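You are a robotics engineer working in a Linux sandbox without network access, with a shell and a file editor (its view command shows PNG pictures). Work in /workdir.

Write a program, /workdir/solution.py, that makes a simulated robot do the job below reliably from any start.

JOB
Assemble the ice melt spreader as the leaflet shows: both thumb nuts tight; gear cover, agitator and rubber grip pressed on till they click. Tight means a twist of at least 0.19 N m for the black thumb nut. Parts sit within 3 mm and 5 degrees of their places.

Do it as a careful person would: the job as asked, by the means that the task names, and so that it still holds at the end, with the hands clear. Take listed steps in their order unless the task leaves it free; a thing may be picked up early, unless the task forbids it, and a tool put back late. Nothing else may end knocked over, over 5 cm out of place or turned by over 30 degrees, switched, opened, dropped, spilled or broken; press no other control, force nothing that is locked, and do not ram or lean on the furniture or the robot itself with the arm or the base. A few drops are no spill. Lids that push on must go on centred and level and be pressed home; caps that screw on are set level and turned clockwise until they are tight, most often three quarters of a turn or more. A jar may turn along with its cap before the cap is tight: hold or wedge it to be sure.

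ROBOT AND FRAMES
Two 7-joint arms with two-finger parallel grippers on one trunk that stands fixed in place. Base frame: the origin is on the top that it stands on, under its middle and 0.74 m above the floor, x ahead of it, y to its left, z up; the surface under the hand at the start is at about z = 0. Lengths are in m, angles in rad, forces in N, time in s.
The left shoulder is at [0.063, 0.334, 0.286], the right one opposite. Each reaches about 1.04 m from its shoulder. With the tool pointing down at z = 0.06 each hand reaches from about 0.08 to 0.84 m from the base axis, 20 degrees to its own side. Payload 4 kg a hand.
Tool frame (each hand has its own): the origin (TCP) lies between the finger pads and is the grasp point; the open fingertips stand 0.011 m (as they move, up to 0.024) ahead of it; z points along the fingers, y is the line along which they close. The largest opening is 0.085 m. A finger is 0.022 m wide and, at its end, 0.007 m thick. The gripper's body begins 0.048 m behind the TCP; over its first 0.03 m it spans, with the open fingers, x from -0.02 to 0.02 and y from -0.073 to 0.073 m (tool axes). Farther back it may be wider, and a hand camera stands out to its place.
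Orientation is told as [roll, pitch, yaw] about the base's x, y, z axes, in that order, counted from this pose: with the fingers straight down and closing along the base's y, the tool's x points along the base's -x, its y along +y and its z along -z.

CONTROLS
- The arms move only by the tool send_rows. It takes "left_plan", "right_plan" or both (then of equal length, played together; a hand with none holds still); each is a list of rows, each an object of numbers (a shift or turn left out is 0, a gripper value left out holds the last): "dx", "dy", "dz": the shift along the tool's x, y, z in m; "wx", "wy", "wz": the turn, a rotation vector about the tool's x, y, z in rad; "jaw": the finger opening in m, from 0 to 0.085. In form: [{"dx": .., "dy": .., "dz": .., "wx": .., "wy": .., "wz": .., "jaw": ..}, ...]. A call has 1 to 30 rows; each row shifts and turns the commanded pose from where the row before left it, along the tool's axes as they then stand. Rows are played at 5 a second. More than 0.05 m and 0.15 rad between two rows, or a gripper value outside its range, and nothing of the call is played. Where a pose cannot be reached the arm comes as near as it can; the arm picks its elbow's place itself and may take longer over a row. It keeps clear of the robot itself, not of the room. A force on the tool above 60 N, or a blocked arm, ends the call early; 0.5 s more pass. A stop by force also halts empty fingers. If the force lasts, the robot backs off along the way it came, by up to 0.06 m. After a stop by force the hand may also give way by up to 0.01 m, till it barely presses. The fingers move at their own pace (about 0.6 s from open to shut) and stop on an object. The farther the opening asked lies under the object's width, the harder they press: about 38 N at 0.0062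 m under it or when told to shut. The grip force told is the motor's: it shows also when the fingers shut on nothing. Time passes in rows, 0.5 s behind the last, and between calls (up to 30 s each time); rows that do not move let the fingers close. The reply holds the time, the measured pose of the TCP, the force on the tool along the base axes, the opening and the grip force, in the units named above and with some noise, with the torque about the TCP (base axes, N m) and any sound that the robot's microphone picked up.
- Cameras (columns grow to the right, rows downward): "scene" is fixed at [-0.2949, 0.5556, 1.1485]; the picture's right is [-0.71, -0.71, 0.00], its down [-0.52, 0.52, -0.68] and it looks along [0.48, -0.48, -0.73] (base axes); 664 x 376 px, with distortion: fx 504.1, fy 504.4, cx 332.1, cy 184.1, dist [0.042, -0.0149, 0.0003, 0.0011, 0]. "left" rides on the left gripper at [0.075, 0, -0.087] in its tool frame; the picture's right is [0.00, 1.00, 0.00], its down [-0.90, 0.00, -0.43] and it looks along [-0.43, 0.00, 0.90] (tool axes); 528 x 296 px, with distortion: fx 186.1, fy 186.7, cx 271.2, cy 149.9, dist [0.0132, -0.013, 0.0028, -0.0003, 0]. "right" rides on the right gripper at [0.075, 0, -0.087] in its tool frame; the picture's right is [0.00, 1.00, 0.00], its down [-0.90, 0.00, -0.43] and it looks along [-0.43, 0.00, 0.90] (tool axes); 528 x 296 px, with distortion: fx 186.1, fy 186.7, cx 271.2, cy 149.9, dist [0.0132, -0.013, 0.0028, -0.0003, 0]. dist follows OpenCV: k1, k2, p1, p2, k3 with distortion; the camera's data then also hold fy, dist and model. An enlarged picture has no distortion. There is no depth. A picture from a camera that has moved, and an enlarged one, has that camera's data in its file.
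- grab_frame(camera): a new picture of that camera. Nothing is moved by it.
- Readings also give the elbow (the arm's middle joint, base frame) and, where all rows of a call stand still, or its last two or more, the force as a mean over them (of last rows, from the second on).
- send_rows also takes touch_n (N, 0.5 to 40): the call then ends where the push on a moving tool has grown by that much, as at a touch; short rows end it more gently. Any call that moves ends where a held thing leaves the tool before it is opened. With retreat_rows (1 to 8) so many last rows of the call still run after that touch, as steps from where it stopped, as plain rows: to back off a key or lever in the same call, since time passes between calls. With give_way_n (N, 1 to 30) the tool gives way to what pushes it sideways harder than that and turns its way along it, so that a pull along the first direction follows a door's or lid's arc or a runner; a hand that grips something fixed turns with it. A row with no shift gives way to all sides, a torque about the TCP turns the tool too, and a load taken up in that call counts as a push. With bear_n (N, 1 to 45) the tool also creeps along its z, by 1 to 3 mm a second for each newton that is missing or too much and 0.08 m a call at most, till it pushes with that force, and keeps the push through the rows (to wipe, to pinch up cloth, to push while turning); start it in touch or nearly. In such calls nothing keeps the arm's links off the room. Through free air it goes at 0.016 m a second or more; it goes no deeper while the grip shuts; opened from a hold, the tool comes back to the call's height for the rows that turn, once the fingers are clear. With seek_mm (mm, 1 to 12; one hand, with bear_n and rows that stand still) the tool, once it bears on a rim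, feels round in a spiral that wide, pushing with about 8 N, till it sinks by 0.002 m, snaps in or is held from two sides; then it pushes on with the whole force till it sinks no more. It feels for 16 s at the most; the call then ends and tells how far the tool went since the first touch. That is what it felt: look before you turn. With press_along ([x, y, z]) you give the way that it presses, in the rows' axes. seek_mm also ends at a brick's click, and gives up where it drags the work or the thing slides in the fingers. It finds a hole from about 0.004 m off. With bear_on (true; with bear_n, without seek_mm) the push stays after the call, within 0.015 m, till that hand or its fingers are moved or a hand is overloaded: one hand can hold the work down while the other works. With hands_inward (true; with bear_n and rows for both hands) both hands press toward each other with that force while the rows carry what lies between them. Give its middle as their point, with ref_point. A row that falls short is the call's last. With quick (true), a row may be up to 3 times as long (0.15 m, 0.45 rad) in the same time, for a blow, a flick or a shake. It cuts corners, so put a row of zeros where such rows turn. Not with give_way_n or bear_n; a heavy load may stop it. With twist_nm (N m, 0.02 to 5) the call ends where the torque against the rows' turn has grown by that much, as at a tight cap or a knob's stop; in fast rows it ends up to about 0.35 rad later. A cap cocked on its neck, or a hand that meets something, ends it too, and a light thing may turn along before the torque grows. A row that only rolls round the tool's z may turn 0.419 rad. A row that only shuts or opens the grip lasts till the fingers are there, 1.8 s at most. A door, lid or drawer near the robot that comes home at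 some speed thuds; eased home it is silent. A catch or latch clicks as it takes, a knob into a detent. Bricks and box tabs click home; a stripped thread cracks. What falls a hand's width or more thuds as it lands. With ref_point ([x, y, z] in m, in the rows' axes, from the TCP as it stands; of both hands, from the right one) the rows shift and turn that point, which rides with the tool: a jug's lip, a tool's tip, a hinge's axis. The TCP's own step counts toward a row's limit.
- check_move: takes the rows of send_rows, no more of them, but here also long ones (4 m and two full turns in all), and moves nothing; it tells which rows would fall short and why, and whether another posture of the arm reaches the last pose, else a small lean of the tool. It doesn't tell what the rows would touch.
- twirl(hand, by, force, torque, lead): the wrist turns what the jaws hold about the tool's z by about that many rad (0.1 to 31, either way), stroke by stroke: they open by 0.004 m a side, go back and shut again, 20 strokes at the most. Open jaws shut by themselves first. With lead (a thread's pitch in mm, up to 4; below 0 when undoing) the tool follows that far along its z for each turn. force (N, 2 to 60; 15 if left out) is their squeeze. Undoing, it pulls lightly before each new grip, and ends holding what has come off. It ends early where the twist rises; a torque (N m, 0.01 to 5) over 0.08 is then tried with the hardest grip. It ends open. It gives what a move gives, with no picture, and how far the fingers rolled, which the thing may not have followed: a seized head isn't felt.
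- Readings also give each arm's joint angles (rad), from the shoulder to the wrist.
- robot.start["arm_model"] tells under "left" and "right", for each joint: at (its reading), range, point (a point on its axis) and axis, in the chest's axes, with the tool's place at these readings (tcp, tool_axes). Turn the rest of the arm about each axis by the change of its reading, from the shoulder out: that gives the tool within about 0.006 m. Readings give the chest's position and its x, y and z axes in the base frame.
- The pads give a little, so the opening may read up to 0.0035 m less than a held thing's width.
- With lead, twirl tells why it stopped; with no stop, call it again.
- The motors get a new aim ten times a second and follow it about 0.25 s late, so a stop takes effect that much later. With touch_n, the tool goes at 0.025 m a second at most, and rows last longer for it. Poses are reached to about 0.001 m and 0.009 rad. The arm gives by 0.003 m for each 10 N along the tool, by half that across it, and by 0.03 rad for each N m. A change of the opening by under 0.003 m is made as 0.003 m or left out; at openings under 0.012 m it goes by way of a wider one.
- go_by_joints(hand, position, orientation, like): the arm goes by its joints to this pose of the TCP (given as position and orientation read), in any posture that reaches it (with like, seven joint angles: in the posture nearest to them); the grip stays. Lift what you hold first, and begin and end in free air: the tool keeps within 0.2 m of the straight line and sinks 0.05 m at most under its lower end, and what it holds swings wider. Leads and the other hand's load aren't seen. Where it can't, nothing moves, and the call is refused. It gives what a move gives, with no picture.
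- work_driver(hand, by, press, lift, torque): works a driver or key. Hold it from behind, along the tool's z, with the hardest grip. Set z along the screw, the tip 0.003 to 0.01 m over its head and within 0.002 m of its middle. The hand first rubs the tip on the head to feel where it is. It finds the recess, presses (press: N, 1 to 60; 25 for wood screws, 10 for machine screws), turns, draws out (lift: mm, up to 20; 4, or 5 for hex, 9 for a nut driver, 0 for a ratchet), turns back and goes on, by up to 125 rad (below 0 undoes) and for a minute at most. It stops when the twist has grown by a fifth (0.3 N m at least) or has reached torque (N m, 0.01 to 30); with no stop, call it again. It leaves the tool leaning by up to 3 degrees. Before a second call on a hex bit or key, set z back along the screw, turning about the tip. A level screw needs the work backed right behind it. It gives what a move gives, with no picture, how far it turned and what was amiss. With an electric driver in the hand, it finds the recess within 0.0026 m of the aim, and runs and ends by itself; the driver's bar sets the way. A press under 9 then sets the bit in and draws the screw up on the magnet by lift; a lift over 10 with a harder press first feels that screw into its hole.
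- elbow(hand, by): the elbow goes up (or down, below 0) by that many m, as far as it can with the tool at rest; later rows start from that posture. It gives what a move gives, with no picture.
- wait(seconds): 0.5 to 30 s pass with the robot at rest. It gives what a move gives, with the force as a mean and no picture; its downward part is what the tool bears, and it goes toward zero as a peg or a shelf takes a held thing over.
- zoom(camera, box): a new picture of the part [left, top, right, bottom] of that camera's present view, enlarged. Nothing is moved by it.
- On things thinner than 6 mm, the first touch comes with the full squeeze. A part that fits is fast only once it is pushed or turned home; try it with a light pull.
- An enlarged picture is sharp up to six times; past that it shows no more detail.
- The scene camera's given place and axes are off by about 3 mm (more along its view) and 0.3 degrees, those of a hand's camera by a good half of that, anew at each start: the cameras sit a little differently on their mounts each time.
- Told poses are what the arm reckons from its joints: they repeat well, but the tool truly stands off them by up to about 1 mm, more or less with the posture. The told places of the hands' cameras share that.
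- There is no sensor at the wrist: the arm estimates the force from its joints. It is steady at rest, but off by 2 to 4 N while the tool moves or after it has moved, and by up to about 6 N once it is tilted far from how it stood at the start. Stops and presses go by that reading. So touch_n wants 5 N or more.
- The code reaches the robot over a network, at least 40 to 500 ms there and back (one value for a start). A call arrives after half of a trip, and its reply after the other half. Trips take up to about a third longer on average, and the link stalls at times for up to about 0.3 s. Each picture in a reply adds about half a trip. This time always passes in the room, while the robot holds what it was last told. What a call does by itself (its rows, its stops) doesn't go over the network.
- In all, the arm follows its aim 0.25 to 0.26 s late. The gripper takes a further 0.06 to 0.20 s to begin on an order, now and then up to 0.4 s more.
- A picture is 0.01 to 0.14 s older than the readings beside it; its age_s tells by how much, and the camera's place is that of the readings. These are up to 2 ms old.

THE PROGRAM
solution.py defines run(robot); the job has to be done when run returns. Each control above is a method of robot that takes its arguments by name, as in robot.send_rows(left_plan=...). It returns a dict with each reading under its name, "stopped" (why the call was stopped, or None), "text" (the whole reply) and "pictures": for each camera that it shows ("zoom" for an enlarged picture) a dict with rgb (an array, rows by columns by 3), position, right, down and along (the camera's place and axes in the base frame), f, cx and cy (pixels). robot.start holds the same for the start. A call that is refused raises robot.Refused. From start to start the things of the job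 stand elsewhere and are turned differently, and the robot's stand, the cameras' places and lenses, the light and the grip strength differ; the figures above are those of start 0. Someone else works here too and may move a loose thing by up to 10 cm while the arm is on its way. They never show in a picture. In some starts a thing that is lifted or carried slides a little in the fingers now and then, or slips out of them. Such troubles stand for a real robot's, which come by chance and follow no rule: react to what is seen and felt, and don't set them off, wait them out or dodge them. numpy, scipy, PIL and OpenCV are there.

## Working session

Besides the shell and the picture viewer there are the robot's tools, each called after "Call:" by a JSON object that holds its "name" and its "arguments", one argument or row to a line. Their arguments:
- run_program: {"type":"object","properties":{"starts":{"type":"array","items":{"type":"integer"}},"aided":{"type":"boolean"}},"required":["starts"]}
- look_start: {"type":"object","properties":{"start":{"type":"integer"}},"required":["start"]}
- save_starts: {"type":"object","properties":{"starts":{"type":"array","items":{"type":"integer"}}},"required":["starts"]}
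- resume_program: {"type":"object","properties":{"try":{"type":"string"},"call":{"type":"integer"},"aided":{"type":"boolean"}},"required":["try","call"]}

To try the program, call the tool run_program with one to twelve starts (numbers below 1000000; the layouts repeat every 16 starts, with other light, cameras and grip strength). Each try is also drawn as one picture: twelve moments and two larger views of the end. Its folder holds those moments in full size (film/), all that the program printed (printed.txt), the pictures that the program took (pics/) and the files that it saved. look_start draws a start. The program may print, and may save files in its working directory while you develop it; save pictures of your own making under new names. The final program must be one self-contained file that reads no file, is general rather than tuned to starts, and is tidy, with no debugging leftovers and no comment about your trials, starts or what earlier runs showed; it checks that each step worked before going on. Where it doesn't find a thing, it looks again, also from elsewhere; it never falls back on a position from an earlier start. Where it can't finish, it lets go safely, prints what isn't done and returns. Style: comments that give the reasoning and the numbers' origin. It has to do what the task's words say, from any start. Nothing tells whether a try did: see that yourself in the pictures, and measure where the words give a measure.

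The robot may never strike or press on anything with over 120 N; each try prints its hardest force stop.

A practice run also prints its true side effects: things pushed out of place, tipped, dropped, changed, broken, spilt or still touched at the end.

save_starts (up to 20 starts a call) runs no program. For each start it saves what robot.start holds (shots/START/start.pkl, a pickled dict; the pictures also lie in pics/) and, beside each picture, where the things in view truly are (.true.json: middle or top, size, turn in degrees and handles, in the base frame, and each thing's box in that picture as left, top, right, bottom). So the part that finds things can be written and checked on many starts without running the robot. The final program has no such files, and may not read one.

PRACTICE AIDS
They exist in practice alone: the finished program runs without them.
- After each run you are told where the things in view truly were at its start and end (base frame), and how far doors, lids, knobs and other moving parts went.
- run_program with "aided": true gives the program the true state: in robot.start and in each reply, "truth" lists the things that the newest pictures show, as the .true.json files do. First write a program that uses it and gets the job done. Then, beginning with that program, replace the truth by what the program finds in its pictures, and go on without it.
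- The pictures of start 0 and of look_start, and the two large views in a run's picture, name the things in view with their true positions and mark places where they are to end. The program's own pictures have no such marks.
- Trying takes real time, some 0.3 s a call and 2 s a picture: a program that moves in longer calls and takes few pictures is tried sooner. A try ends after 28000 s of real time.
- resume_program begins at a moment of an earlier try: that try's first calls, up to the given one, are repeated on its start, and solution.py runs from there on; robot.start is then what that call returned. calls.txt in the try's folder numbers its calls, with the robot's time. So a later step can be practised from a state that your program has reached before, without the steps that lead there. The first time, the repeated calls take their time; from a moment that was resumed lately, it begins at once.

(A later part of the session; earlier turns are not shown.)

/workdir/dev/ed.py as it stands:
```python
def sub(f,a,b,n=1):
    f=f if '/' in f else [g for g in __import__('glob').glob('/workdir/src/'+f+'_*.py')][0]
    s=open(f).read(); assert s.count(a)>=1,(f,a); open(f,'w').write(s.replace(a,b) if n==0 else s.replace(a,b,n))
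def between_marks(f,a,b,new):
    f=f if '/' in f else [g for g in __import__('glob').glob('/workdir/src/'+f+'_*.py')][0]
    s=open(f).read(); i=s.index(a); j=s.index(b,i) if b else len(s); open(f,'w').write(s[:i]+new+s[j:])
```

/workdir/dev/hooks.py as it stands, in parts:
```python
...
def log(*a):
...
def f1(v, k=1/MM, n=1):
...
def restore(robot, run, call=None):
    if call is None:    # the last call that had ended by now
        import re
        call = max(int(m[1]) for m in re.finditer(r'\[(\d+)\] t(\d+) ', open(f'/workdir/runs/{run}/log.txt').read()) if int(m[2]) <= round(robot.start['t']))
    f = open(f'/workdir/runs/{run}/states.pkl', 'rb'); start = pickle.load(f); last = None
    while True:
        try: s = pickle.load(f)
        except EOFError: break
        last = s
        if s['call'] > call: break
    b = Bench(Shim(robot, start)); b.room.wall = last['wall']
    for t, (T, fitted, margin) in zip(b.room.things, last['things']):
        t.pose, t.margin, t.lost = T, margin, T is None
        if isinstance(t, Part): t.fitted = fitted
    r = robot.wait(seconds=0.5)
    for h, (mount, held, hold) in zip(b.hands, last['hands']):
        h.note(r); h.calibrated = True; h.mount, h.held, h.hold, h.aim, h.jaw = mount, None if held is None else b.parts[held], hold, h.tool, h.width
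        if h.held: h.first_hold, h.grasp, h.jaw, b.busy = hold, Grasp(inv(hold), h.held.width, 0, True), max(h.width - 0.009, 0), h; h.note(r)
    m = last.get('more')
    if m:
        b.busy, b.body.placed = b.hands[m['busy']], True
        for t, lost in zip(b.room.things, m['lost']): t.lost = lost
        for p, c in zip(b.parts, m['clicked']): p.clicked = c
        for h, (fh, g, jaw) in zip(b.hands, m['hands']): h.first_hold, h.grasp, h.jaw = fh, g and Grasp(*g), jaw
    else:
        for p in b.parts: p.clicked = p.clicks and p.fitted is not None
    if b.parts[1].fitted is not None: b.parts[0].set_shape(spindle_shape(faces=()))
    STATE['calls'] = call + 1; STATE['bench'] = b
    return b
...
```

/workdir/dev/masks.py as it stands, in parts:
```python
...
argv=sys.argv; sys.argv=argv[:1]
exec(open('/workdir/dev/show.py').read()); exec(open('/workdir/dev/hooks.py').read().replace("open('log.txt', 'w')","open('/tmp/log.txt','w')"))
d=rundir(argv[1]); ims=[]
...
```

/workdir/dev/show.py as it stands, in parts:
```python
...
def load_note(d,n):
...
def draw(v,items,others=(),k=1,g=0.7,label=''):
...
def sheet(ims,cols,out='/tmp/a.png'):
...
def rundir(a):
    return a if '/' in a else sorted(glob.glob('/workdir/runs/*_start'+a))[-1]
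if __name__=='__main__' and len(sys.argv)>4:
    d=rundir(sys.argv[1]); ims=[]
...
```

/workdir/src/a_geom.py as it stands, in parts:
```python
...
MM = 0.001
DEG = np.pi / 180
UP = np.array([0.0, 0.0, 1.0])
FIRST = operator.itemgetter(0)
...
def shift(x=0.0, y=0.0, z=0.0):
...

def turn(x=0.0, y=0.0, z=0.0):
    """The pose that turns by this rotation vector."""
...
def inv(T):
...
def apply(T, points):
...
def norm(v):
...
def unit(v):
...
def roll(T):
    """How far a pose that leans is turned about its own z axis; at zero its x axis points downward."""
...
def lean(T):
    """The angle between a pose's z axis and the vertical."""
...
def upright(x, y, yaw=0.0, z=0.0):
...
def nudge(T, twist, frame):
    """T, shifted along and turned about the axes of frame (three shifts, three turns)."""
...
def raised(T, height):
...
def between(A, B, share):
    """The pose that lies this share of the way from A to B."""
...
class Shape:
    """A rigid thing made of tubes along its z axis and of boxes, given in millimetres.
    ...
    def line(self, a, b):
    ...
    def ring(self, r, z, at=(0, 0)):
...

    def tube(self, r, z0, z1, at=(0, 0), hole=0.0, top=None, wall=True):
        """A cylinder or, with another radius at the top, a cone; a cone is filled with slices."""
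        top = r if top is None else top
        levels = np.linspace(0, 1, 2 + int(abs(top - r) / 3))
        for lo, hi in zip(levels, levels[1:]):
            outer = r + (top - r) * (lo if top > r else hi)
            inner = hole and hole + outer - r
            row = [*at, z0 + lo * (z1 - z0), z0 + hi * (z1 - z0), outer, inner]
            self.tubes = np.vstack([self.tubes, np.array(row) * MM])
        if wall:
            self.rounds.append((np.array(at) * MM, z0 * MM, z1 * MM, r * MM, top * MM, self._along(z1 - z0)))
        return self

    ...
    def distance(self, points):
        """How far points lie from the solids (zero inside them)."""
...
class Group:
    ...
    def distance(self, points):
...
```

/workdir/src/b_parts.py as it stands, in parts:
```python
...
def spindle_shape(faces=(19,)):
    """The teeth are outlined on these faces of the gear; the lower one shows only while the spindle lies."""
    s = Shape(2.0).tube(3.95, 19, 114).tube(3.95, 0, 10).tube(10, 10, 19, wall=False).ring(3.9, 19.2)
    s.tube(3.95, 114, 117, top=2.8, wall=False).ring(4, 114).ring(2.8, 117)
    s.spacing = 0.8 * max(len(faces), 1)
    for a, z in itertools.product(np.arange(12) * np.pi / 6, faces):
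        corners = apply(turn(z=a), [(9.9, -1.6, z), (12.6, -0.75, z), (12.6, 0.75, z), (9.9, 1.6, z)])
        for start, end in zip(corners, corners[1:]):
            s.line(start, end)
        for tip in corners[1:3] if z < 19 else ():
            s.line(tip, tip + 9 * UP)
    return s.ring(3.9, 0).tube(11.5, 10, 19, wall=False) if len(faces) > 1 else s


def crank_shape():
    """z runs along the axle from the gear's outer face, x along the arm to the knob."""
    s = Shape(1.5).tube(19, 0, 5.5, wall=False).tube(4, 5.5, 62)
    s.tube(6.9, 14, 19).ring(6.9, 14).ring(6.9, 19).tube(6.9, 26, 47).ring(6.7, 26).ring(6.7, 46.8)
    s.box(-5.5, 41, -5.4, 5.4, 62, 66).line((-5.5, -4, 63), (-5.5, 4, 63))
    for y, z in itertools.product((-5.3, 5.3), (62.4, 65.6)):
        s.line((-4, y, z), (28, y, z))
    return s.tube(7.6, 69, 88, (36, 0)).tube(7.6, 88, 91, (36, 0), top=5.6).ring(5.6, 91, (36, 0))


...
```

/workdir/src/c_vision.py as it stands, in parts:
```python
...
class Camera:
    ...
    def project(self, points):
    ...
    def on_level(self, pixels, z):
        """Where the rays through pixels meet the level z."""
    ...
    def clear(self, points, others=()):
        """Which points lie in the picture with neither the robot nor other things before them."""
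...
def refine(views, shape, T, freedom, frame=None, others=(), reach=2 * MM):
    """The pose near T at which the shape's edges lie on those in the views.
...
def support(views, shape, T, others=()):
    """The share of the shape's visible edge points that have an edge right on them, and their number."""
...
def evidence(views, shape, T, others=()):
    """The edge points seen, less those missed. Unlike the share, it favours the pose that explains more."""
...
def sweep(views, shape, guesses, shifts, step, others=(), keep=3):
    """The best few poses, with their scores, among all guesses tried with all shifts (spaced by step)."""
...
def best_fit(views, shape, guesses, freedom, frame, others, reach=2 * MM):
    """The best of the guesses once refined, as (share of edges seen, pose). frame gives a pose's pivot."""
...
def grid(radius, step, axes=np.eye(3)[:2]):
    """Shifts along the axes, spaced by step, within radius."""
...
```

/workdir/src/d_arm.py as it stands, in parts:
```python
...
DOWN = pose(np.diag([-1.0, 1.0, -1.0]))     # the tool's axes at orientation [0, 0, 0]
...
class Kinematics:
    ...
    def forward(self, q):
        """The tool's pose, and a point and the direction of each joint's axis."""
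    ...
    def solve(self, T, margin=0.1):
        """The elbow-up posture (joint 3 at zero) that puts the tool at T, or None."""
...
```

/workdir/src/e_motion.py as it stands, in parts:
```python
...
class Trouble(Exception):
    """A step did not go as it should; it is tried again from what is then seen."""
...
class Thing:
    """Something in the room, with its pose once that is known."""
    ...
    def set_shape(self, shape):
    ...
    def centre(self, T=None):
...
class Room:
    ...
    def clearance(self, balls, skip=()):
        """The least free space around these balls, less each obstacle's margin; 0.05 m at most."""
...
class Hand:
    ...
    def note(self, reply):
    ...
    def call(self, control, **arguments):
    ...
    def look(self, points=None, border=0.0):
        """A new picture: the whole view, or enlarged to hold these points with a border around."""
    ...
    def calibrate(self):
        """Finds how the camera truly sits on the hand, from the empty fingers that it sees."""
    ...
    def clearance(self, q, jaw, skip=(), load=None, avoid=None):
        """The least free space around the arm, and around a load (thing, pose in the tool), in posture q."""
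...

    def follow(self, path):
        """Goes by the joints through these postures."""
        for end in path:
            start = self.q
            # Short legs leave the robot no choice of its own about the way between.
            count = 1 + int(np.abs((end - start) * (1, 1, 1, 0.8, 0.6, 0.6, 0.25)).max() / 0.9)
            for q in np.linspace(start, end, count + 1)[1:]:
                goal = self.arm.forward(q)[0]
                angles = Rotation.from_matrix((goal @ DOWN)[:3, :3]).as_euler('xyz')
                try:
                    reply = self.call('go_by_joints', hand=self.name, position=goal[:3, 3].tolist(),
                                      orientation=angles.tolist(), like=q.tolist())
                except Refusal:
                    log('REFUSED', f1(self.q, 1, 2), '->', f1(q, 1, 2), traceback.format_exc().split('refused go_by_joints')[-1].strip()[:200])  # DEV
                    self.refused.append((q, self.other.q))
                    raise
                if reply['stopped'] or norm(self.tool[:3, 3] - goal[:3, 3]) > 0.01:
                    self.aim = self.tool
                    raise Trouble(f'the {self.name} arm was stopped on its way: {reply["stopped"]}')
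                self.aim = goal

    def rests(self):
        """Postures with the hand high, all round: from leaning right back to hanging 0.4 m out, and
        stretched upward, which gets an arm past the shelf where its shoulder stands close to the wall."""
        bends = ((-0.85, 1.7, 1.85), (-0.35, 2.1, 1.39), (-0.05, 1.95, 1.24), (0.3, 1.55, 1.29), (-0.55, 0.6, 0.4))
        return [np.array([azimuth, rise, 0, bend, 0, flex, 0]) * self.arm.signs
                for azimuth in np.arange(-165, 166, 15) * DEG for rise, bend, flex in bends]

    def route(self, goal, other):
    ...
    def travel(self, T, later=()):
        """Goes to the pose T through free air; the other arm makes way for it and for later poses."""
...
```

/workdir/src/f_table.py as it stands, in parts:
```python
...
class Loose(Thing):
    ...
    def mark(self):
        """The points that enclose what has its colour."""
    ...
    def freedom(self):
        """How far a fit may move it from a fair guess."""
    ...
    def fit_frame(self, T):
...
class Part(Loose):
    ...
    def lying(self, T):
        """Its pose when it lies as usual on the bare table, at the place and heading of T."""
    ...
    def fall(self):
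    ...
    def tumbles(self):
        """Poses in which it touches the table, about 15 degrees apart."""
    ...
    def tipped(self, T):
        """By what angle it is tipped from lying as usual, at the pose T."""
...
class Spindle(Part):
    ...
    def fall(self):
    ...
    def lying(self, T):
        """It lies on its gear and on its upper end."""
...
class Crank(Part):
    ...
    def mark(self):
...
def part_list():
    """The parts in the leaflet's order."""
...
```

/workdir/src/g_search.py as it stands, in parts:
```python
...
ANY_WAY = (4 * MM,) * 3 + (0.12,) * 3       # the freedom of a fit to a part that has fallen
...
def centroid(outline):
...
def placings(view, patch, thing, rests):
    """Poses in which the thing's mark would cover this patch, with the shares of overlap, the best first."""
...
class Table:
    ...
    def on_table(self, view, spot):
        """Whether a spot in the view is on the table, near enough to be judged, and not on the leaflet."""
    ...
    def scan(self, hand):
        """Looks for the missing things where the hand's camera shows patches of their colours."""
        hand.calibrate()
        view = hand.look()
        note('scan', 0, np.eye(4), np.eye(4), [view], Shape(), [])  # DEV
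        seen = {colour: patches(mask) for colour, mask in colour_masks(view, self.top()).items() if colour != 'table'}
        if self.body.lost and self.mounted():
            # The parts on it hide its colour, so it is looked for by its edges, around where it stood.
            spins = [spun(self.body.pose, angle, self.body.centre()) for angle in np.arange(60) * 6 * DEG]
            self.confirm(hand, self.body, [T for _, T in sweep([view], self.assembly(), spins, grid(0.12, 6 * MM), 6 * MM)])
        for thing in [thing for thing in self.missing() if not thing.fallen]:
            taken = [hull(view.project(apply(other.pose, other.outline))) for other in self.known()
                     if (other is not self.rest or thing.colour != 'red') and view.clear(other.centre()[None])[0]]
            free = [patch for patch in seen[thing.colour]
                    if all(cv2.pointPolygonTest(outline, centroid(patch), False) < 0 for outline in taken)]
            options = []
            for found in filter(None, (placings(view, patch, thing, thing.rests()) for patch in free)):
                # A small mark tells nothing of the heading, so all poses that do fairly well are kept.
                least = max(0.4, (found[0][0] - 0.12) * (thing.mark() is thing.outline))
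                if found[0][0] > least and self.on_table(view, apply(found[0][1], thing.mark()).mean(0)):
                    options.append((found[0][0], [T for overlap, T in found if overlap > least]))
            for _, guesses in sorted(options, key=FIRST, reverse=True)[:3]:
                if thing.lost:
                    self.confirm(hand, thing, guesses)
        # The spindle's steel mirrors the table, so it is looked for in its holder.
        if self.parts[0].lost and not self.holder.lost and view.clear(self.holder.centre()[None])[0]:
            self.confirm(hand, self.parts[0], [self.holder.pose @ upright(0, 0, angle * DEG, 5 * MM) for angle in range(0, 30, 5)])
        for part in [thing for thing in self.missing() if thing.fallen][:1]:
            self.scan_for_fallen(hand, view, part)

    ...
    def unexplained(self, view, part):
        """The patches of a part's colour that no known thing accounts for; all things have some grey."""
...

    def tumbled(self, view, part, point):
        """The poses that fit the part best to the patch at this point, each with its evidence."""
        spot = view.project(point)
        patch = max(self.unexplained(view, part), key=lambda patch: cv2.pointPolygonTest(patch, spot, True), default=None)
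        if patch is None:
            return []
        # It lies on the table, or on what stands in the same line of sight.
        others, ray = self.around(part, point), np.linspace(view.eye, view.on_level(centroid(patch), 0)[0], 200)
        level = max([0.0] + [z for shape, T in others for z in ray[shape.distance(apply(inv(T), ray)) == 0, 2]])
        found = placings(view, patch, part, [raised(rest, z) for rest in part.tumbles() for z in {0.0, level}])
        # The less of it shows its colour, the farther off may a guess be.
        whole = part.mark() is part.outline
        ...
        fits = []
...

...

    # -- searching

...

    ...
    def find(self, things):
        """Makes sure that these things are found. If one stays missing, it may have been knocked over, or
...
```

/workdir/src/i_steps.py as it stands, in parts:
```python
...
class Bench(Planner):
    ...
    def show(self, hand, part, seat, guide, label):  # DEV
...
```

```bash
cd /workdir; cat > /tmp/e5.py <<'EOF'
exec(open('/workdir/dev/ed.py').read())
between_marks('e','    def follow(self','    def rests(self)','''    def follow(self, path):
        """Goes by the joints through these postures."""
        for end in path:
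            # Short legs leave the robot no choice of its own about the way between.
            count = 1 + int(np.abs((end - self.q) * (1, 1, 1, 0.8, 0.6, 0.6, 0.25)).max() / 0.9)
            for q in np.linspace(self.q, end, count + 1)[1:]:
                self.leg(q)

    def leg(self, q, splits=2):
        """Goes to the posture q. Where the robot finds no way there, it often finds one for each half."""
        goal = self.arm.forward(q)[0]
        angles = Rotation.from_matrix((goal @ DOWN)[:3, :3]).as_euler('xyz')
        try:
            reply = self.call('go_by_joints', hand=self.name, position=goal[:3, 3].tolist(),
                              orientation=angles.tolist(), like=q.tolist())
        except Refusal:
            log('REFUSED', f1(self.q, 1, 2), '->', f1(q, 1, 2), traceback.format_exc().split('refused go_by_joints')[-1].strip()[:200])  # DEV
            if not splits:
                self.refused.append((q, self.other.q))
                raise
            self.leg((self.q + q) / 2, splits - 1)
            return self.leg(q, splits - 1)
        if reply['stopped'] or norm(self.tool[:3, 3] - goal[:3, 3]) > 0.01:
            self.aim = self.tool
            raise Trouble(f'the {self.name} arm was stopped on its way: {reply["stopped"]}')
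        self.aim = goal

''')
sub('a','''    def tube(self''','''    def teeth(self, count, root, tip, faces):
        """The outlines of a gear's teeth on the faces at these heights, and their tips between two faces."""
        for a in np.arange(count) * 2 * np.pi / count:
            corners = apply(turn(z=a), [(root, -1.6, 0), (tip, -0.75, 0), (tip, 0.75, 0), (root, 1.6, 0)])
            for z, i in itertools.product(faces, range(3)):
                self.line(corners[i] + z * UP, corners[i + 1] + z * UP)
            for corner in corners[1:3] if len(faces) == 2 else ():
                self.line(corner + faces[0] * UP, corner + faces[1] * UP)
        return self

    def tube(self''')
between_marks('b','    for a, z in itertools.product(np.arange(12) * np.pi / 6, faces)','    return s.ring(3.9, 0)','''    s.teeth(12, 9.9, 12.6, faces)
''')
sub('b',"def crank_shape():","def crank_shape(faces=()):")
sub('b',"s = Shape(1.5).tube(19, 0, 5.5, wall=False).tube(4, 5.5, 62)","s = Shape(1.5).tube(19.8, 0, 5.1, wall=False).teeth(20, 18.4, 20.9, faces).tube(4, 5.5, 62)")
between_marks('g','    def tumbled(self','    # -- searching','''    def under(self, view, patch, others):
        """The height of the first thing that the line of sight through the patch meets."""
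        ray = np.linspace(view.eye, view.on_level(centroid(patch), 0)[0], 200)
        return max([0.0] + [z for shape, T in others for z in ray[shape.distance(apply(inv(T), ray)) == 0, 2]])

    def look_around(self, part, rim, border):
        """Close pictures, from two sides, of a fallen part whose patch has this rim."""
        spot, options, views = rim.mean(0), [], []
        points = np.vstack([rim, spot + grid(border, border / 2)])
        for hand, yaw, height in itertools.product(self.hands, np.arange(8) * np.pi / 4, (0.05, 0.11, 0.17)):
            T = upright(*spot[:2], yaw, spot[2] + 2 * part.radius + height) @ DOWN
            q, camera = hand.arm.solve(T, 0.2), hand.camera(T, hand.width)
            if q is not None and hand.clearance(q, hand.width, avoid=hand.other.shoulder) > 0.02:
                options.append((height + 1 - camera.clear(points, self.around(part, spot)).mean(), hand, T, q, camera.eye))

        def cost(option):
            plain, hand, _, q, eye = option
            alike = sum(max(0.7 - norm(unit(eye - spot) - unit(view.eye - spot)), 0) for view in views)
            return plain + alike + 0.03 * norm(q - hand.q)

        for _ in range(min(4, len(options))):
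            options.sort(key=cost)
            _, hand, T, _, _ = options.pop(0)
            with contextlib.suppress(Trouble):
                if len(views) < 2:
                    hand.travel(T)
                    hand.calibrate()
                    views.append(hand.look(rim, border))
        return views

    def fit_fallen(self, part, views, spot):
        """The pose, any way up, that fits the part best to the patch at this spot, if there is a patch."""
        others, guesses, whole = self.around(part, spot), [], part.mark() is part.outline
        for view in views:
            pixel = view.project(spot)
            for patch in sorted(self.unexplained(view, part), key=lambda patch: cv2.pointPolygonTest(patch, pixel, True))[-1:]:
                levels = {0.0, self.under(view, patch, others)}
                guesses.append(placings(view, patch, part, [raised(rest, z) for rest in part.tumbles() for z in levels]))
        if not guesses:
            return None
        guesses = max(guesses, key=lambda found: found[0][0])
        # The less of it shows its colour, the farther off may a guess be.
        shifts = grid(8 * MM + whole * part.radius * (1 - guesses[0][0]), 2.5 * MM)
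        fits = [T for _, T in sweep(views, part.shape, [T for _, T in guesses[:600 if whole else None]], shifts, 2.5 * MM, others, 20)]
        # A fit may catch on a highlight beside the right edge, so each is also tried tipped a little.
        tips, shifts = grid(8 * DEG, 4 * DEG, np.eye(3)), grid(4.5 * MM, 1.5 * MM, np.eye(3))
        for keep in (8, 3, 1):
            for T in list(fits):
                near = sweep(views, part.shape, [nudge(T, (0, 0, 0, *tip), part.fit_frame(T)) for tip in tips], shifts, 1.5 * MM, others, 2)
                fits += [refine(views, part.shape, T, ANY_WAY, part.fit_frame(T), others, 4 * MM) for _, T in near]
            fits = sorted(fits, key=lambda T: evidence(views, part.shape, T, others), reverse=True)[:keep]
        return fits[0]

    def scan_for_fallen(self, view, part):
        """Tries the patches near where the part fell. One picture tells its height only to 7 mm, and chance
        has many poses to choose from, so a fit has to hold in two."""
        spots = []
        for patch in self.unexplained(view, part):
            rim = view.on_level(patch[:, 0], 0.015 + self.under(view, patch, self.around(part, part.centre())))
            size = cdist(rim, rim).max()
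            if 12 * MM < size < 3.5 * part.radius and self.on_table(view, rim.mean(0)):
                spots.append((norm(rim.mean(0) - part.centre()), rim, max(2 * part.radius - size, 0) + 15 * MM))
        for _, rim, border in sorted(spots, key=FIRST)[:3]:
            views, others = self.look_around(part, rim, border), self.around(part, rim.mean(0))
            T = self.fit_fallen(part, views, rim.mean(0))
            if T is None:
                continue
            # The camera's place errs by up to a millimetre from posture to posture.
            shares = [best_fit([close], part.shape, [T], (MM, MM, MM, 0, 0, 0), part.fit_frame, others)[0] for close in views]
            note('fallen ' + part.name, min(shares), T, shift(*rim.mean(0)), views, part.shape, others)  # DEV
            say(f'  shares {f1(shares, 1, 2)} lean {lean(T) / DEG:.0f} roll {roll(T) / DEG:.0f} low {apply(T, part.corners)[:, 2].min() / MM:.1f} at {f1(part.centre(T), n=0)}')  # DEV
            if min(shares) > part.plain - 0.12:
                T = T if part.period else T @ turn(z=-roll(T))
                usual = shift(*(part.centre(T) - part.centre(part.lying(T))) * (1, 1, 0)) @ part.lying(T)
                part.fallen = part.tipped(T) > 8 * DEG or norm(part.centre(usual) - part.centre(T)) > 3 * MM
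                part.pose = T if part.fallen else refine(views, part.shape, usual, part.freedom(), part.fit_frame(usual), others)
                part.lost, part.lead = False, 0.0
                return

''')
sub('g',"self.scan_for_fallen(hand, view, part)","self.scan_for_fallen(view, part)")
EOF
python3 /tmp/e5.py; cat > /tmp/h.py <<'EOF'
exec(open('/workdir/dev/show.py').read().split("if __name__")[0])
import re
A,B=crank_shape(),crank_shape((0,5.1)); c=part_list()[1]
R={}
for d in sorted(glob.glob('/workdir/runs/063_start*')):
    L=open(d+'/log.txt').read(); i=L.index('== gear crank'); j=L.find('== gear cover'); j=j if j>0 else len(L)
    for m in list(re.finditer(r'n(\d+) (find gear crank) s0\.[7-9]',L))+list(re.finditer(r'n(\d+) (gear crank|gripped|hold|check) s',L[i:j])):
        N=load_note(d,m[1]); v,T,o=N['views'],N['T'],N['others']
        U=refine(v,B,T,c.freedom(),c.fit_frame(T),o)
        R.setdefault(m[2],[]).append((support(v,A,T,o)[0],support(v,B,U,o)[0],norm(c.centre(U)-c.centre(T))/MM))
for k,r in R.items(): r=np.array(r); print(k,len(r),'old %.2f min %.2f new %.2f min %.2f moved %.1f'%(r[:,0].mean(),r[:,0].min(),r[:,1].mean(),r[:,1].min(),r[:,2].mean()))
EOF
python3 /tmp/h.py; cat > dev/t9.py <<'EOF'
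# offline: refit the two-view notes of fallen parts. usage: t9.py rundir n...
exec(open('/workdir/dev/show.py').read().split("if __name__")[0])
import time
def say(*a): pass
d=rundir(sys.argv[1]); ims=[]
class Off(Table):
    def __init__(s,N): s.N=N
    def known(s):
        out=[]
        for sh,T in s.N['others']: t=Thing('x',sh); t.pose=T; out.append(t)
        return out
    def around(s,part,spot): return s.N['others']
    def top(s): return np.vstack([v.on_level(np.array([(x,y) for x in range(10,520,30) for y in range(10,290,30)],float),0) for v in s.N['views']])
for n in sys.argv[2:]:
    N=load_note(d,n); part=[p for p in part_list() if p.name==N['label'][7:]][0]; part.pose=np.eye(4); part.fall()
    if os.environ.get('TEETH'): part.set_shape(crank_shape((0,5.1)))
    v=N['views']; b=Off(N); t=time.time()
    spot=N['before'][:3,3] if lean(N['before'])==0 else apply(N['before'],part.mark()).mean(0)
    T=b.fit_fallen(part,v,spot)
    shares=[best_fit([c],part.shape,[T],(MM,MM,MM,0,0,0),part.fit_frame,N['others'])[0] for c in v]
    print(n,part.name,np.round(shares,2),'lean %.0f roll %.0f low %.1f'%(lean(T)/DEG,roll(T)/DEG,apply(T,part.corners)[:,2].min()/MM),np.round(part.centre(T)/MM),'%.0fs'%(time.time()-t),flush=True)
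    ims+=[draw(c,[(part.shape,T)],N['others'],0.7,label=n) for c in v]
sheet(ims,4)
EOF
python3 dev/t9.py /workdir/runs/065_start317 5 13 21 26 29 > /tmp/o1 & TEETH=1 python3 dev/t9.py /workdir/runs/065_start317 5 13 21 26 29 > /tmp/o2; wait; cat /tmp/o1 /tmp/o2
```

```text
find gear crank 14 old 0.83 min 0.77 new 0.71 min 0.18 moved 1.3
gear crank 52 old 0.86 min 0.25 new 0.78 min 0.13 moved 0.5
gripped 17 old 0.84 min 0.64 new 0.79 min 0.66 moved 0.6
hold 15 old 0.87 min 0.71 new 0.80 min 0.72 moved 0.9
check 11 old 0.88 min 0.79 new 0.78 min 0.69 moved 0.3
5 gear crank [0.79 0.87] lean 103 roll -100 low -1.3 [542. 161.  12.] 22s
13 gear crank [0.76 0.69] lean 99 roll -98 low -4.7 [542. 160.  10.] 22s
21 gear crank [0.8  0.84] lean 70 roll 0 low 2.5 [558. 119.  25.] 20s
26 gear crank [0.8  0.83] lean 70 roll 0 low 0.5 [558. 121.  23.] 19s
29 gear crank [0.84 0.89] lean 70 roll 0 low 1.4 [558. 121.  24.] 19s
5 gear crank [0.76 0.82] lean 102 roll -98 low -1.3 [542. 161.  12.] 30s
13 gear crank [0.73 0.76] lean 101 roll -98 low -0.7 [541. 161.  13.] 29s
21 gear crank [0.66 0.81] lean 69 roll -0 low 2.0 [558. 120.  25.] 26s
26 gear crank [0.78 0.79] lean 70 roll -0 low 0.1 [558. 121.  23.] 28s
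29 gear crank [0.82 0.81] lean 69 roll -0 low 1.2 [559. 121.  24.] 28s
```

```bash
cd /workdir && wc -l src/*.py && cat dev/tail11.py && cat dev/tail6.py && cat dev/build.sh && ls runs | tail -8
```

```text
   273 src/a_geom.py
   145 src/b_parts.py
   222 src/c_vision.py
   129 src/d_arm.py
   388 src/e_motion.py
   363 src/f_table.py
   348 src/g_search.py
   141 src/h_plan.py
   520 src/i_steps.py
  2529 total


def run(robot):
    import re
    run, index = min([(abs(t - robot.start['t']), r, i) for t, r, i in ((175, '063_start317', 1), (1360, '063_start321', 10), (568, '037_start303', 2))])[1:]
    b = restore(robot, run)
    part = b.parts[index]
    for h in b.hands: h.held = None
    part.fall()
    b.rise(b.busy)
    try:
        b.fit(part)
        print('fitted')
    except Trouble as e:
        print('gave up', e)
    b.withdraw()

def run(robot):
    b = Bench(robot); STATE['bench'] = b; load_truth(robot); seed(b, STATE['truth0'])
    rng = np.random.default_rng(int(abs(b.body.pose[0, 3]) * 1e4))
    def truth(hand, part):
        r = robot.grab_frame(camera=hand.name); ts = [t for t in r['truth'] if t['name'] == part.name]
        r = robot.grab_frame(camera='scene'); ts += [t for t in r['truth'] if t['name'] == part.name]
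        return min(ts, key=lambda t: norm(np.array(t['centre'])[:2] - part.centre()[:2]), default=None)
    for part in b.parts[::-1]:
        for k in range(4 if part.stands and part is not b.parts[0] else 1):
            b.passages.clear()
            takes = [(g.cost * rng.random() + rng.random() + b.take_cost(h, part, part.pose, g), h, g) for g in part.grasps() for h in b.hands if g.cost < 2.2]
            c, hand, g = min(takes, key=FIRST)
            if c == np.inf: break
            try:
                T = part.pose @ g.pose
                hand.travel(raised(T, HOVER), [T]); hand.jaws(g.opening); hand.move(T, step=0.02); hand.jaws(max(g.width - 9 * MM, 0))
                H = rng.uniform(0.09, 0.24); a = rng.uniform(0, 6.3); d = np.array([np.cos(a), np.sin(a), 0]) * 0.03
                hand.move(shift(*-d) @ raised(T, H))
                D = inv(hand.aim)[:3, :3] @ d / 2
                rows = [dict(dx=D[0], dy=D[1], dz=D[2]) for i in range(5)]; rows[0]['jaw'] = hand.width + 3 * MM
                hand.call('send_rows', **{hand.name + '_plan': rows}); hand.aim = hand.tool
                hand.jaws(WIDE); hand.call('wait', seconds=2)
                t = truth(hand, part)
                say('DROP', part.name, 'H %.0f tilt %.0f' % (H / MM, lean(T @ DOWN) / DEG), t and ('-> tilt %s z %.0f moved %.0f' % (t.get('tilt'), t['centre'][2] / MM, norm(np.array(t['centre'])[:2] - part.centre()[:2]) / MM)))
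                if t is None: break
                if t.get('tilt', 0) > 3 or abs(t['centre'][2] - part.centre()[2]) > 0.003:
                    v = hand.look(np.array(t['centre']), 0.07); note('drop ' + part.name, 0, np.eye(4), np.eye(4), [v], Shape(), []); part.pose = None; break
                part.pose = truth_pose(t)
            except Trouble as e:
                say('trouble', e); break
#!/bin/bash
# build.sh tail.py : the sources plus a development tail
cd /workdir; cat src/[a-y]_*.py dev/hooks.py $1 > solution.py; python3 -m py_compile solution.py && echo built
063_start322
063_start323
064_start316
065_start317
066_start317
067_start320
068_start320
069_start320
```

```bash
cd /workdir && cat src/f_table.py
```

```text
# ---------------------------------------------------------------- how each part is taken

PAD = 11 * MM       # half the width of a finger


# The tool's pose in the part's frame, the width between the fingers, how poor a choice it is, and
# whether the part can be put in with it or only carried.
Grasp = collections.namedtuple('Grasp', 'pose width cost fits')


def pinch(tilt, width, tips):
    """The tool's pose on a vertical hub at the origin, leaning by tilt degrees about the line along
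    which the fingers close, with their lowest corner at the height tips (mm)."""
    T = turn(y=tilt * DEG) @ DOWN
    tip, side = fingertip(width), -np.sign(T[2, 0])
    contact, corner = apply(T, [(side * PAD * abs(np.sin(tilt * DEG)), 0, tip - 5 * MM), (side * PAD, 0, tip)])
    return shift(-contact[0], 0, tips * MM - corner[2]) @ T


def crosswise(tilt, side, width, depth, along, corner=0):
    """The tool's pose across a part that lies with its x axis down. The fingers lean by tilt degrees
    toward the part's -z end and reach depth mm below its axis; their ends lie at z = along mm, or with
    corner = -1 the corner nearer that end does."""
    T = turn(y=(90 + tilt) * DEG) @ turn(z=np.pi * (side < 0))
    ends = apply(T, [(side * PAD, 0, fingertip(width)), (-side * PAD, 0, fingertip(width))])
    at = ends[0] if corner else (ends[:, 0].max(), 0, ends[ends[:, 0].argmax(), 2] if abs(tilt) > 20 else ends[:, 2].mean())
    return shift(*(np.array([depth, 0, along]) * MM - at)) @ T


def round_place(z0, z1, width):
    """A place to pinch: points midway between the fingers, so spaced that ten of them make a firm hold,
    the direction in which the fingers close (None: any way across the z axis), and the width."""
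    return np.arange(z0 + 0.5, z1)[:, None] * MM * UP, None, width * MM


def flat_place(xs, ys, zs, direction, width, T=np.eye(4)):
    return apply(T, np.array(list(itertools.product(xs, ys, zs))) * MM), T[:3, :3] @ direction, width * MM


class Loose(Thing):
    """A thing that stands loose on the table. It has this colour, and it looks the same again after a
    turn by period degrees (0: after any turn)."""

    plain = 0.72        # the share of its edges that tells it from anything else on the table
    play = (0.7 * MM, 0.004)        # the doubt in its height and its lean while it lies as usual

    def __init__(self, name, shape, colour, period):
        super().__init__(name, shape)
        self.colour, self.period = colour, period * DEG
        self.lost = True                # it has to be looked for; its last pose tells where to begin
        self.fallen = False             # it may lie any way up
        self.fitted = None              # its pose in the body's frame once it is mounted there
        self.lead = 0.0                 # by what share of its edges its pose has beaten the look-alike

    def mark(self):
        """The points that enclose what has its colour."""
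        return self.outline

    def rests(self):
        """The ways in which it may lie on the table, as poses at the origin."""
        return [np.eye(4)]

    def spins(self, rest):
        """Headings to try for it, so close that none of its points moves by over 8 mm between two."""
        period = self.period if lean(rest) < 0.1 else 2 * np.pi
        step = 15 * DEG if self.fallen else min(8 * MM / self.radius, 15 * DEG)
        return np.linspace(0, period, 1 + int(period / step), endpoint=False)

    def freedom(self):
        """How far a fit may move it from a fair guess."""
        height, tilt = (1.5 * MM, 0.05) if self.fallen else self.play
        return 3 * MM, 3 * MM, height, tilt, tilt, 0.1

    def fit_frame(self, T):
        return shift(*self.centre(T))

    def opening(self, grasp):
        """How far the fingers are opened to take it; within the assembly there is little room."""
        return min(grasp.width + (18 if self.fitted is None else 9) * MM, WIDE)

    def twin(self, T):
        """Another pose in which it looks much like it does at T, if there is one."""
        return None


class Body(Loose):
    placed = False      # whether it has been pushed to a better stand, or needs none
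    plain = 0.68        # it has many edges, so chance matches fewer of them

    def twin(self, T):
        return T @ turn(z=np.pi)

    def grasps(self):
        """It can be pushed over the table by the gearbox's flat sides."""
        return [Grasp(shift(x * MM) @ turn(z=yaw) @ pinch(tilt, 68 * MM, 38), 68 * MM, abs(tilt) / 15 + abs(x) / 20, False)
                for x in (-6, 0, 6) for yaw in (0, np.pi) for tilt in (0, 12, -12, 24, -24)]


class Part(Loose):
    """A part that stands on the table and is taken from above by a round hub.

    seat is its pose in the body's frame. width is the hub's, tips the fingertips' height on the part,
    and guides the heights above its seat at which it meets a shaft, post or rim (all in millimetres)."""

    stands = True
    swing = 0.0         # how far the hand rolls to and fro at the seat
    tilts = (0, 15, -15, 30, -30, 45, -45)

    def __init__(self, name, shape, colour, period, seat, width, tips, guides, clicks=False, on_spindle=False):
        super().__init__(name, shape, colour, period)
        self.seat, self.clicks, self.on_spindle = seat, clicks, on_spindle
        self.width, self.tips, self.guides = width * MM, tips, np.array(guides) * MM
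        self.clicked = False

    def is_on(self):
        """Whether it is so far on that it is only to be set right, since pulling might lift the body."""
        height = np.inf if self.fitted is None else self.fitted[2, 3] - self.seat[2, 3]
        return self.clicked or height < (self.guides[-1] - 1.5 * MM if self.clicks else 5 * MM)

    def usable(self, hold):
        """Whether it can be put in while it has this pose in the tool frame."""
        return True

    def grasps(self):
        return [Grasp(turn(z=yaw) @ pinch(tilt, self.width, self.tips), self.width, abs(tilt) / 15, True)
                for tilt in self.tilts for yaw in np.arange(24) * 15 * DEG]

    def seats(self):
        """The poses in the body's frame that all count as its seat."""
        return [self.seat @ turn(z=a) for a in np.arange(0, 2 * np.pi - 1e-6, self.period or 15 * DEG)]

    def lying(self, T):
        """Its pose when it lies as usual on the bare table, at the place and heading of T."""
        return upright(*T[:2, 3], heading(T))

    def squeezed(self, direction, width):
        """Its shape between fingers that close along this direction and stand so far apart."""
        return self.shape

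    # -- after a fall

    def fall(self):
        self.lost, self.fallen, self.fitted, self.pose = True, True, None, self.lying(self.pose)

    def resting(self, tilt, spin=0.0):
        """The pose at the origin in which it touches the table, with this lean and this roll."""
        T = turn(y=tilt) @ turn(z=spin)
        return raised(T, -apply(T, self.corners)[:, 2].min())

    def tumbles(self):
        """Poses in which it touches the table, about 15 degrees apart."""
        return [self.resting(tilt, spin) for tilt in np.arange(13) * 15 * DEG
                for spin in np.linspace(0, self.period, max(1, round(self.period * np.sin(tilt) / (15 * DEG))), endpoint=False)]

    def tipped(self, T):
        """By what angle it is tipped from lying as usual, at the pose T."""
        usual = self.lying(T)
        return np.arccos(min(T[2, :3] @ usual[2, :3], 1)) if self.period else abs(lean(T) - lean(usual))

    def stages(self, T):
        """The ways to put it down from the pose T, the best first: as usual, part of the way there (on its
        side, or leaning so little that it tips upright), and lastly just as it is."""
        spins = [roll(T), *np.arange(0, 2 * np.pi, np.pi / (2 if self.period else 4))]
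        sides = [self.resting(tilt * DEG, spin) for tilt in (30, 90) for spin in spins]
        nearer = [side for side in sides if self.tipped(side) < self.tipped(T) - 0.3]
        return [self.lying(T), *sorted(nearer, key=lambda side: round(self.tipped(side), 1)), self.resting(lean(T), roll(T))]

    def places(self):
        return [round_place(0, self.corners[:, 2].max() / MM, self.width / MM)]

    def turning(self, A, B):
        """Grasps that suit it both at the pose A and at the pose B. The fingers close along a line that
        is nearly level at both, and the hand leans by about half of the turn at each, 66 degrees at most."""
        downs, found = -np.array([A[2, :3], B[2, :3]]), []
        around = [turn(z=roll(A) + angle)[1, :3] for angle in np.arange(24) * 15 * DEG]
        for points, direction, width in self.places():
            for y in around if direction is None else (direction, -direction):
                skew, middle = np.abs(downs @ y).max(), unit(np.cross(y, np.cross(downs.sum(0), y)))
                for angle in (0, 12, -12, 24, -24) if skew < 0.45 else ():
                    z = apply(turn(*y * angle * DEG), middle)
                    tilt = np.arccos(min(1, (downs @ z).min()))
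                    if tilt < 66 * DEG:
                        axes = pose(np.c_[np.cross(y, z), y, z])
                        found += self.pinches(Grasp(axes, width, tilt / (30 * DEG) + 5 * skew, False), points, downs)
        return found

    def pinches(self, grasp, points, downs):
        """The grasp, shifted to where it holds these points best, or nothing. With each of the directions
        in downs pointing down, the fingers stay off the table and the hand comes down clear of the part."""
        local, half = points @ grasp.pose[:3, :3], self.opening(grasp) / 2
        tips = local.mean(0) + grid(np.ptp(local, axis=0).max() / 2 + 18 * MM, 2 * MM, np.eye(3)[::2])
        across, behind = local[:, 0] - tips[:, :1], tips[:, 2:] - local[:, 2]
        held = (np.abs(across) < PAD - MM) & (behind > MM) & (behind < 30 * MM)
        count = held.sum(1)
        # The best hold has its points in the middle of the pads, 8 mm behind their ends.
        astray = np.hypot((across * held).sum(1), ((behind - 8 * MM) * held).sum(1)) / np.maximum(count, 1)
        costs = 3 * np.maximum(1 - count / min(10, len(points)), 0) + astray / (15 * MM)
        own = downs @ grasp.pose[:3, :3]
        room = (self.corners @ downs.T).max(0) - tips @ own.T - np.abs(own) @ (PAD, half + 8 * MM, 0)
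        good = np.flatnonzero((room.min(1) > 1.5 * MM) & (count >= min(4, len(points))))
        shut, wide = hand_balls(round(grasp.width + 6 * MM, 3)), hand_balls(round(2 * half, 3))
        for i in good[np.argsort(costs[good])]:
            T = grasp.pose @ shift(*tips[i] - fingertip(grasp.width) * UP)
            way = [(shut, T)] + [(wide, shift(*-down * height) @ T) for height in np.arange(8) * 7 * MM for down in downs]
            if all((self.shape.distance(apply(at, balls[:, :3])) - balls[:, 3]).min() > 1.5 * MM for balls, at in way):
                return [grasp._replace(pose=T, cost=grasp.cost + costs[i])]
        return []


class Spindle(Part):
    """It cannot stand by itself. Once it has left its holder, it goes in straight from where it lies."""

    def fall(self):
        self.set_shape(spindle_shape((10, 19)))
        self.plain, self.play = 0.62, (0.7 * MM, 0.01)      # bare steel mirrors the table
        super().fall()

    def lying(self, T):
        """It lies on its gear and on its upper end."""
        return upright(*T[:2, 3], bearing(T)) @ self.resting(94.5 * DEG, roll(T))

    def places(self):
        return [round_place(z - 8, z + 8, 8) for z in (50, 70, 90)]

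    def grasps(self):
        if lean(self.pose) < 1:
            return super().grasps()
        return self.turning(self.pose, self.pose) + [grasp._replace(fits=True) for grasp in self.turning(self.pose, np.eye(4))]


class Cover(Part):
    """Its boss twists in the fingers at the first touch, and the skirt fits within a degree only. So it
    is taken across its flat sides, by a hand that leans out of the spindle's way."""

    def grasps(self):
        sides = [Grasp(shift(x * MM) @ turn(z=yaw) @ pinch(tilt, 68 * MM, 9), 68 * MM, abs(x - 5) / 15 + abs(tilt) / 40, True)
                 for x in (-9, -3, 3, 9, 15, 21) for yaw in (0, np.pi) for tilt in (12, -12, 20, -20, 28, -28, 36, -36)]
        return sides + [grasp._replace(cost=grasp.cost + 5) for grasp in super().grasps()]

    def places(self):
        heights = range(2, 25, 4)
        return [flat_place(range(-8, 22, 4), [0], heights, (0, 1, 0), 68), round_place(27, 36, 22),
                flat_place([7.2], [-18, -14, -10, 10, 14, 18], heights, (1, 0, 0), 72.4)]

    def twin(self, T):
        return nudge(T, (0, 0, 0, 0, 0, np.pi), T @ shift(*self.middle))


class Nut(Part):
    """The wrist can turn it only if the fingers stand along its axis."""

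    plain = 0.62        # its knurled rim is no clean edge
    swing = 1.2

    def grasps(self):
        return [grasp._replace(fits=grasp.cost == 0) for grasp in super().grasps()]

    def is_on(self):
        return self.fitted is not None and self.fitted[2, 3] - self.seat[2, 3] < self.guides[0] + 2 * MM

    def usable(self, hold):
        return lean(hold @ DOWN) < 4 * DEG and norm(hold[:2, 3]) < 2.5 * MM


class FlowDisc(Part):
    def places(self):
        return [round_place(0, 3, 50), round_place(3, 19, 16.6)]


class Agitator(Part):
    def places(self):
        return [round_place(8, 18, 16.8), flat_place([0], [0], range(1, 8), (1, 0, 0), 44)]


class Hopper(Part):
    """It is wider than the jaws open, so they pinch the wall of its rim."""

    def grasps(self):
        return [Grasp(turn(z=yaw) @ shift(y=side * 60.5 * MM) @ pinch(tilt, self.width, self.tips), self.width, abs(tilt) / 15, True)
                for tilt in self.tilts[:5] for side in (-1, 1) for yaw in np.arange(24) * 15 * DEG]

    def places(self):
        return [round_place(0, 14, 64)] + [flat_place([0], [60.5], np.arange(62, 80, 1.5), (0, 1, 0), 3, turn(z=a))
                                           for a in np.arange(24) * 15 * DEG]


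class Crank(Part):
    """It is taken by the flat sides of its arm: anywhere else the hand would meet the body's posts."""

    play = (1.5 * MM, 0.05)
    stands = False

    def mark(self):
        return self.outline[self.outline[:, 2] > 68 * MM]       # only its knob is red

    def rests(self):
        return [self.lying(turn(y=90 * DEG)), shift(z=50 * MM) @ turn(y=90 * DEG)]

    def lying(self, T):
        """Out of its rest it lies on its gear and its knob, and its axle rises by 21 degrees."""
        return upright(*T[:2, 3], bearing(T), 18.5 * MM) @ turn(y=69 * DEG)

    def grasps(self):
        # With side 1 the camera looks down on the gear. The pad's corner stays 3 mm off the fork.
        found = [Grasp(crosswise(tilt, side, self.width, 14, 58.5, -1), self.width, abs(tilt - 20) / 15 + 1.5 * (side < 0), True)
                 for tilt in (0, 10, 20, 30, 40) for side in (1, -1)]
        # Just to move it, the round sleeve on its axle allows the hand to lean any way.
        return found + [Grasp(turn(z=spin * DEG) @ crosswise(tilt, side, self.width, 10, 37), self.width,
                              1 + abs(tilt - 20) / 20 + abs(spin) / 20, False)
                        for tilt in (-25, -10, 5, 20, 35, 50) for side in (1, -1) for spin in (0, -18, 18, -35, 35)]

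    def places(self):
        gear = grid(18 * MM, 2.5 * MM) + 2.75 * MM * UP
        return [round_place(27, 46, 14.5), (gear, UP, 5.5 * MM)]


class Grip(Part):
    """It lies on its side (its x axis down) and has to stand, so the tool leans halfway at both ends."""

    play = (0.7 * MM, 0.01)
    stands = False

    def rests(self):
        return [self.lying(turn(y=90 * DEG))]

    def lying(self, T):
        return upright(*T[:2, 3], bearing(T), 14.5 * MM) @ turn(y=90 * DEG)

    def twin(self, T):
        return nudge(T, (0, 0, 0, np.pi, 0, 0), T @ shift(*self.middle))

    def squeezed(self, direction, width):
        """The hollow rubber goes oval over its whole length."""
        return Group([(self.shape, pose(np.eye(3) - (1 - width / (29.4 * MM)) * np.outer(direction, direction)))])

    def grasps(self):
        return [Grasp(turn(z=spin * DEG) @ crosswise(tilt, side, self.width, 5.5 if spin else 11.5, along), self.width,
                      abs(tilt - 45) / 20 + (60 - along) / 30 + abs(spin) / 15 + 0.5 * (side < 0), tilt > 20 and along > 40)
                for tilt in (45, 35, 55, 25, 10, -10, -30) for along in (60, 45, 28) for side in (1, -1)
                for spin in (0, -15, 15)]


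def part_list():
    """The parts in the leaflet's order."""

    def at(z, xy=(0, 0)):
        return shift(xy[0] * MM, xy[1] * MM, z * MM)

    return [
        Spindle('gear spindle', spindle_shape(), 'plain', 30, at(25.2), 8, 92, [9.8]),
        Crank('gear crank', crank_shape(), 'red', 360, at(50, (15.25, 0)) @ turn(y=90 * DEG), 14.5, 0, [8]),
        Cover('gear cover', cover_shape(), 'plain', 360, at(50), 22, 27.8, [68.5, 6], clicks=True, on_spindle=True),
        Part('spinner disc', spinner_shape(), 'orange', 90, at(86), 20, 12.5, [56.5], on_spindle=True),
        Part('hopper deck', deck_shape(), 'plain', 180, at(110), 57, 6.5, [32, 12], on_spindle=True),
        *[Nut('black thumb nut', nut_shape(), 'plain', 0, at(114, stud), 25, 3, [8]) for stud in STUDS],
        FlowDisc('flow disc', flow_disc_shape(), 'yellow', 180, at(114), 16.6, 8, [28], on_spindle=True),
        Agitator('agitator', agitator_shape(), 'red', 180, at(133), 16.8, 9, [9], clicks=True, on_spindle=True),
        Grip('rubber grip', grip_shape(), 'plain', 0, at(28, GRIP_POST), 28, 0, [83], clicks=True),
        Hopper('hopper', hopper_shape(), 'blue', 0, at(114), 3, 65, [13]),
        Part('lump sieve', sieve_shape(), 'mesh', 30, at(172), 16, 9, [22]),
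    ]
```

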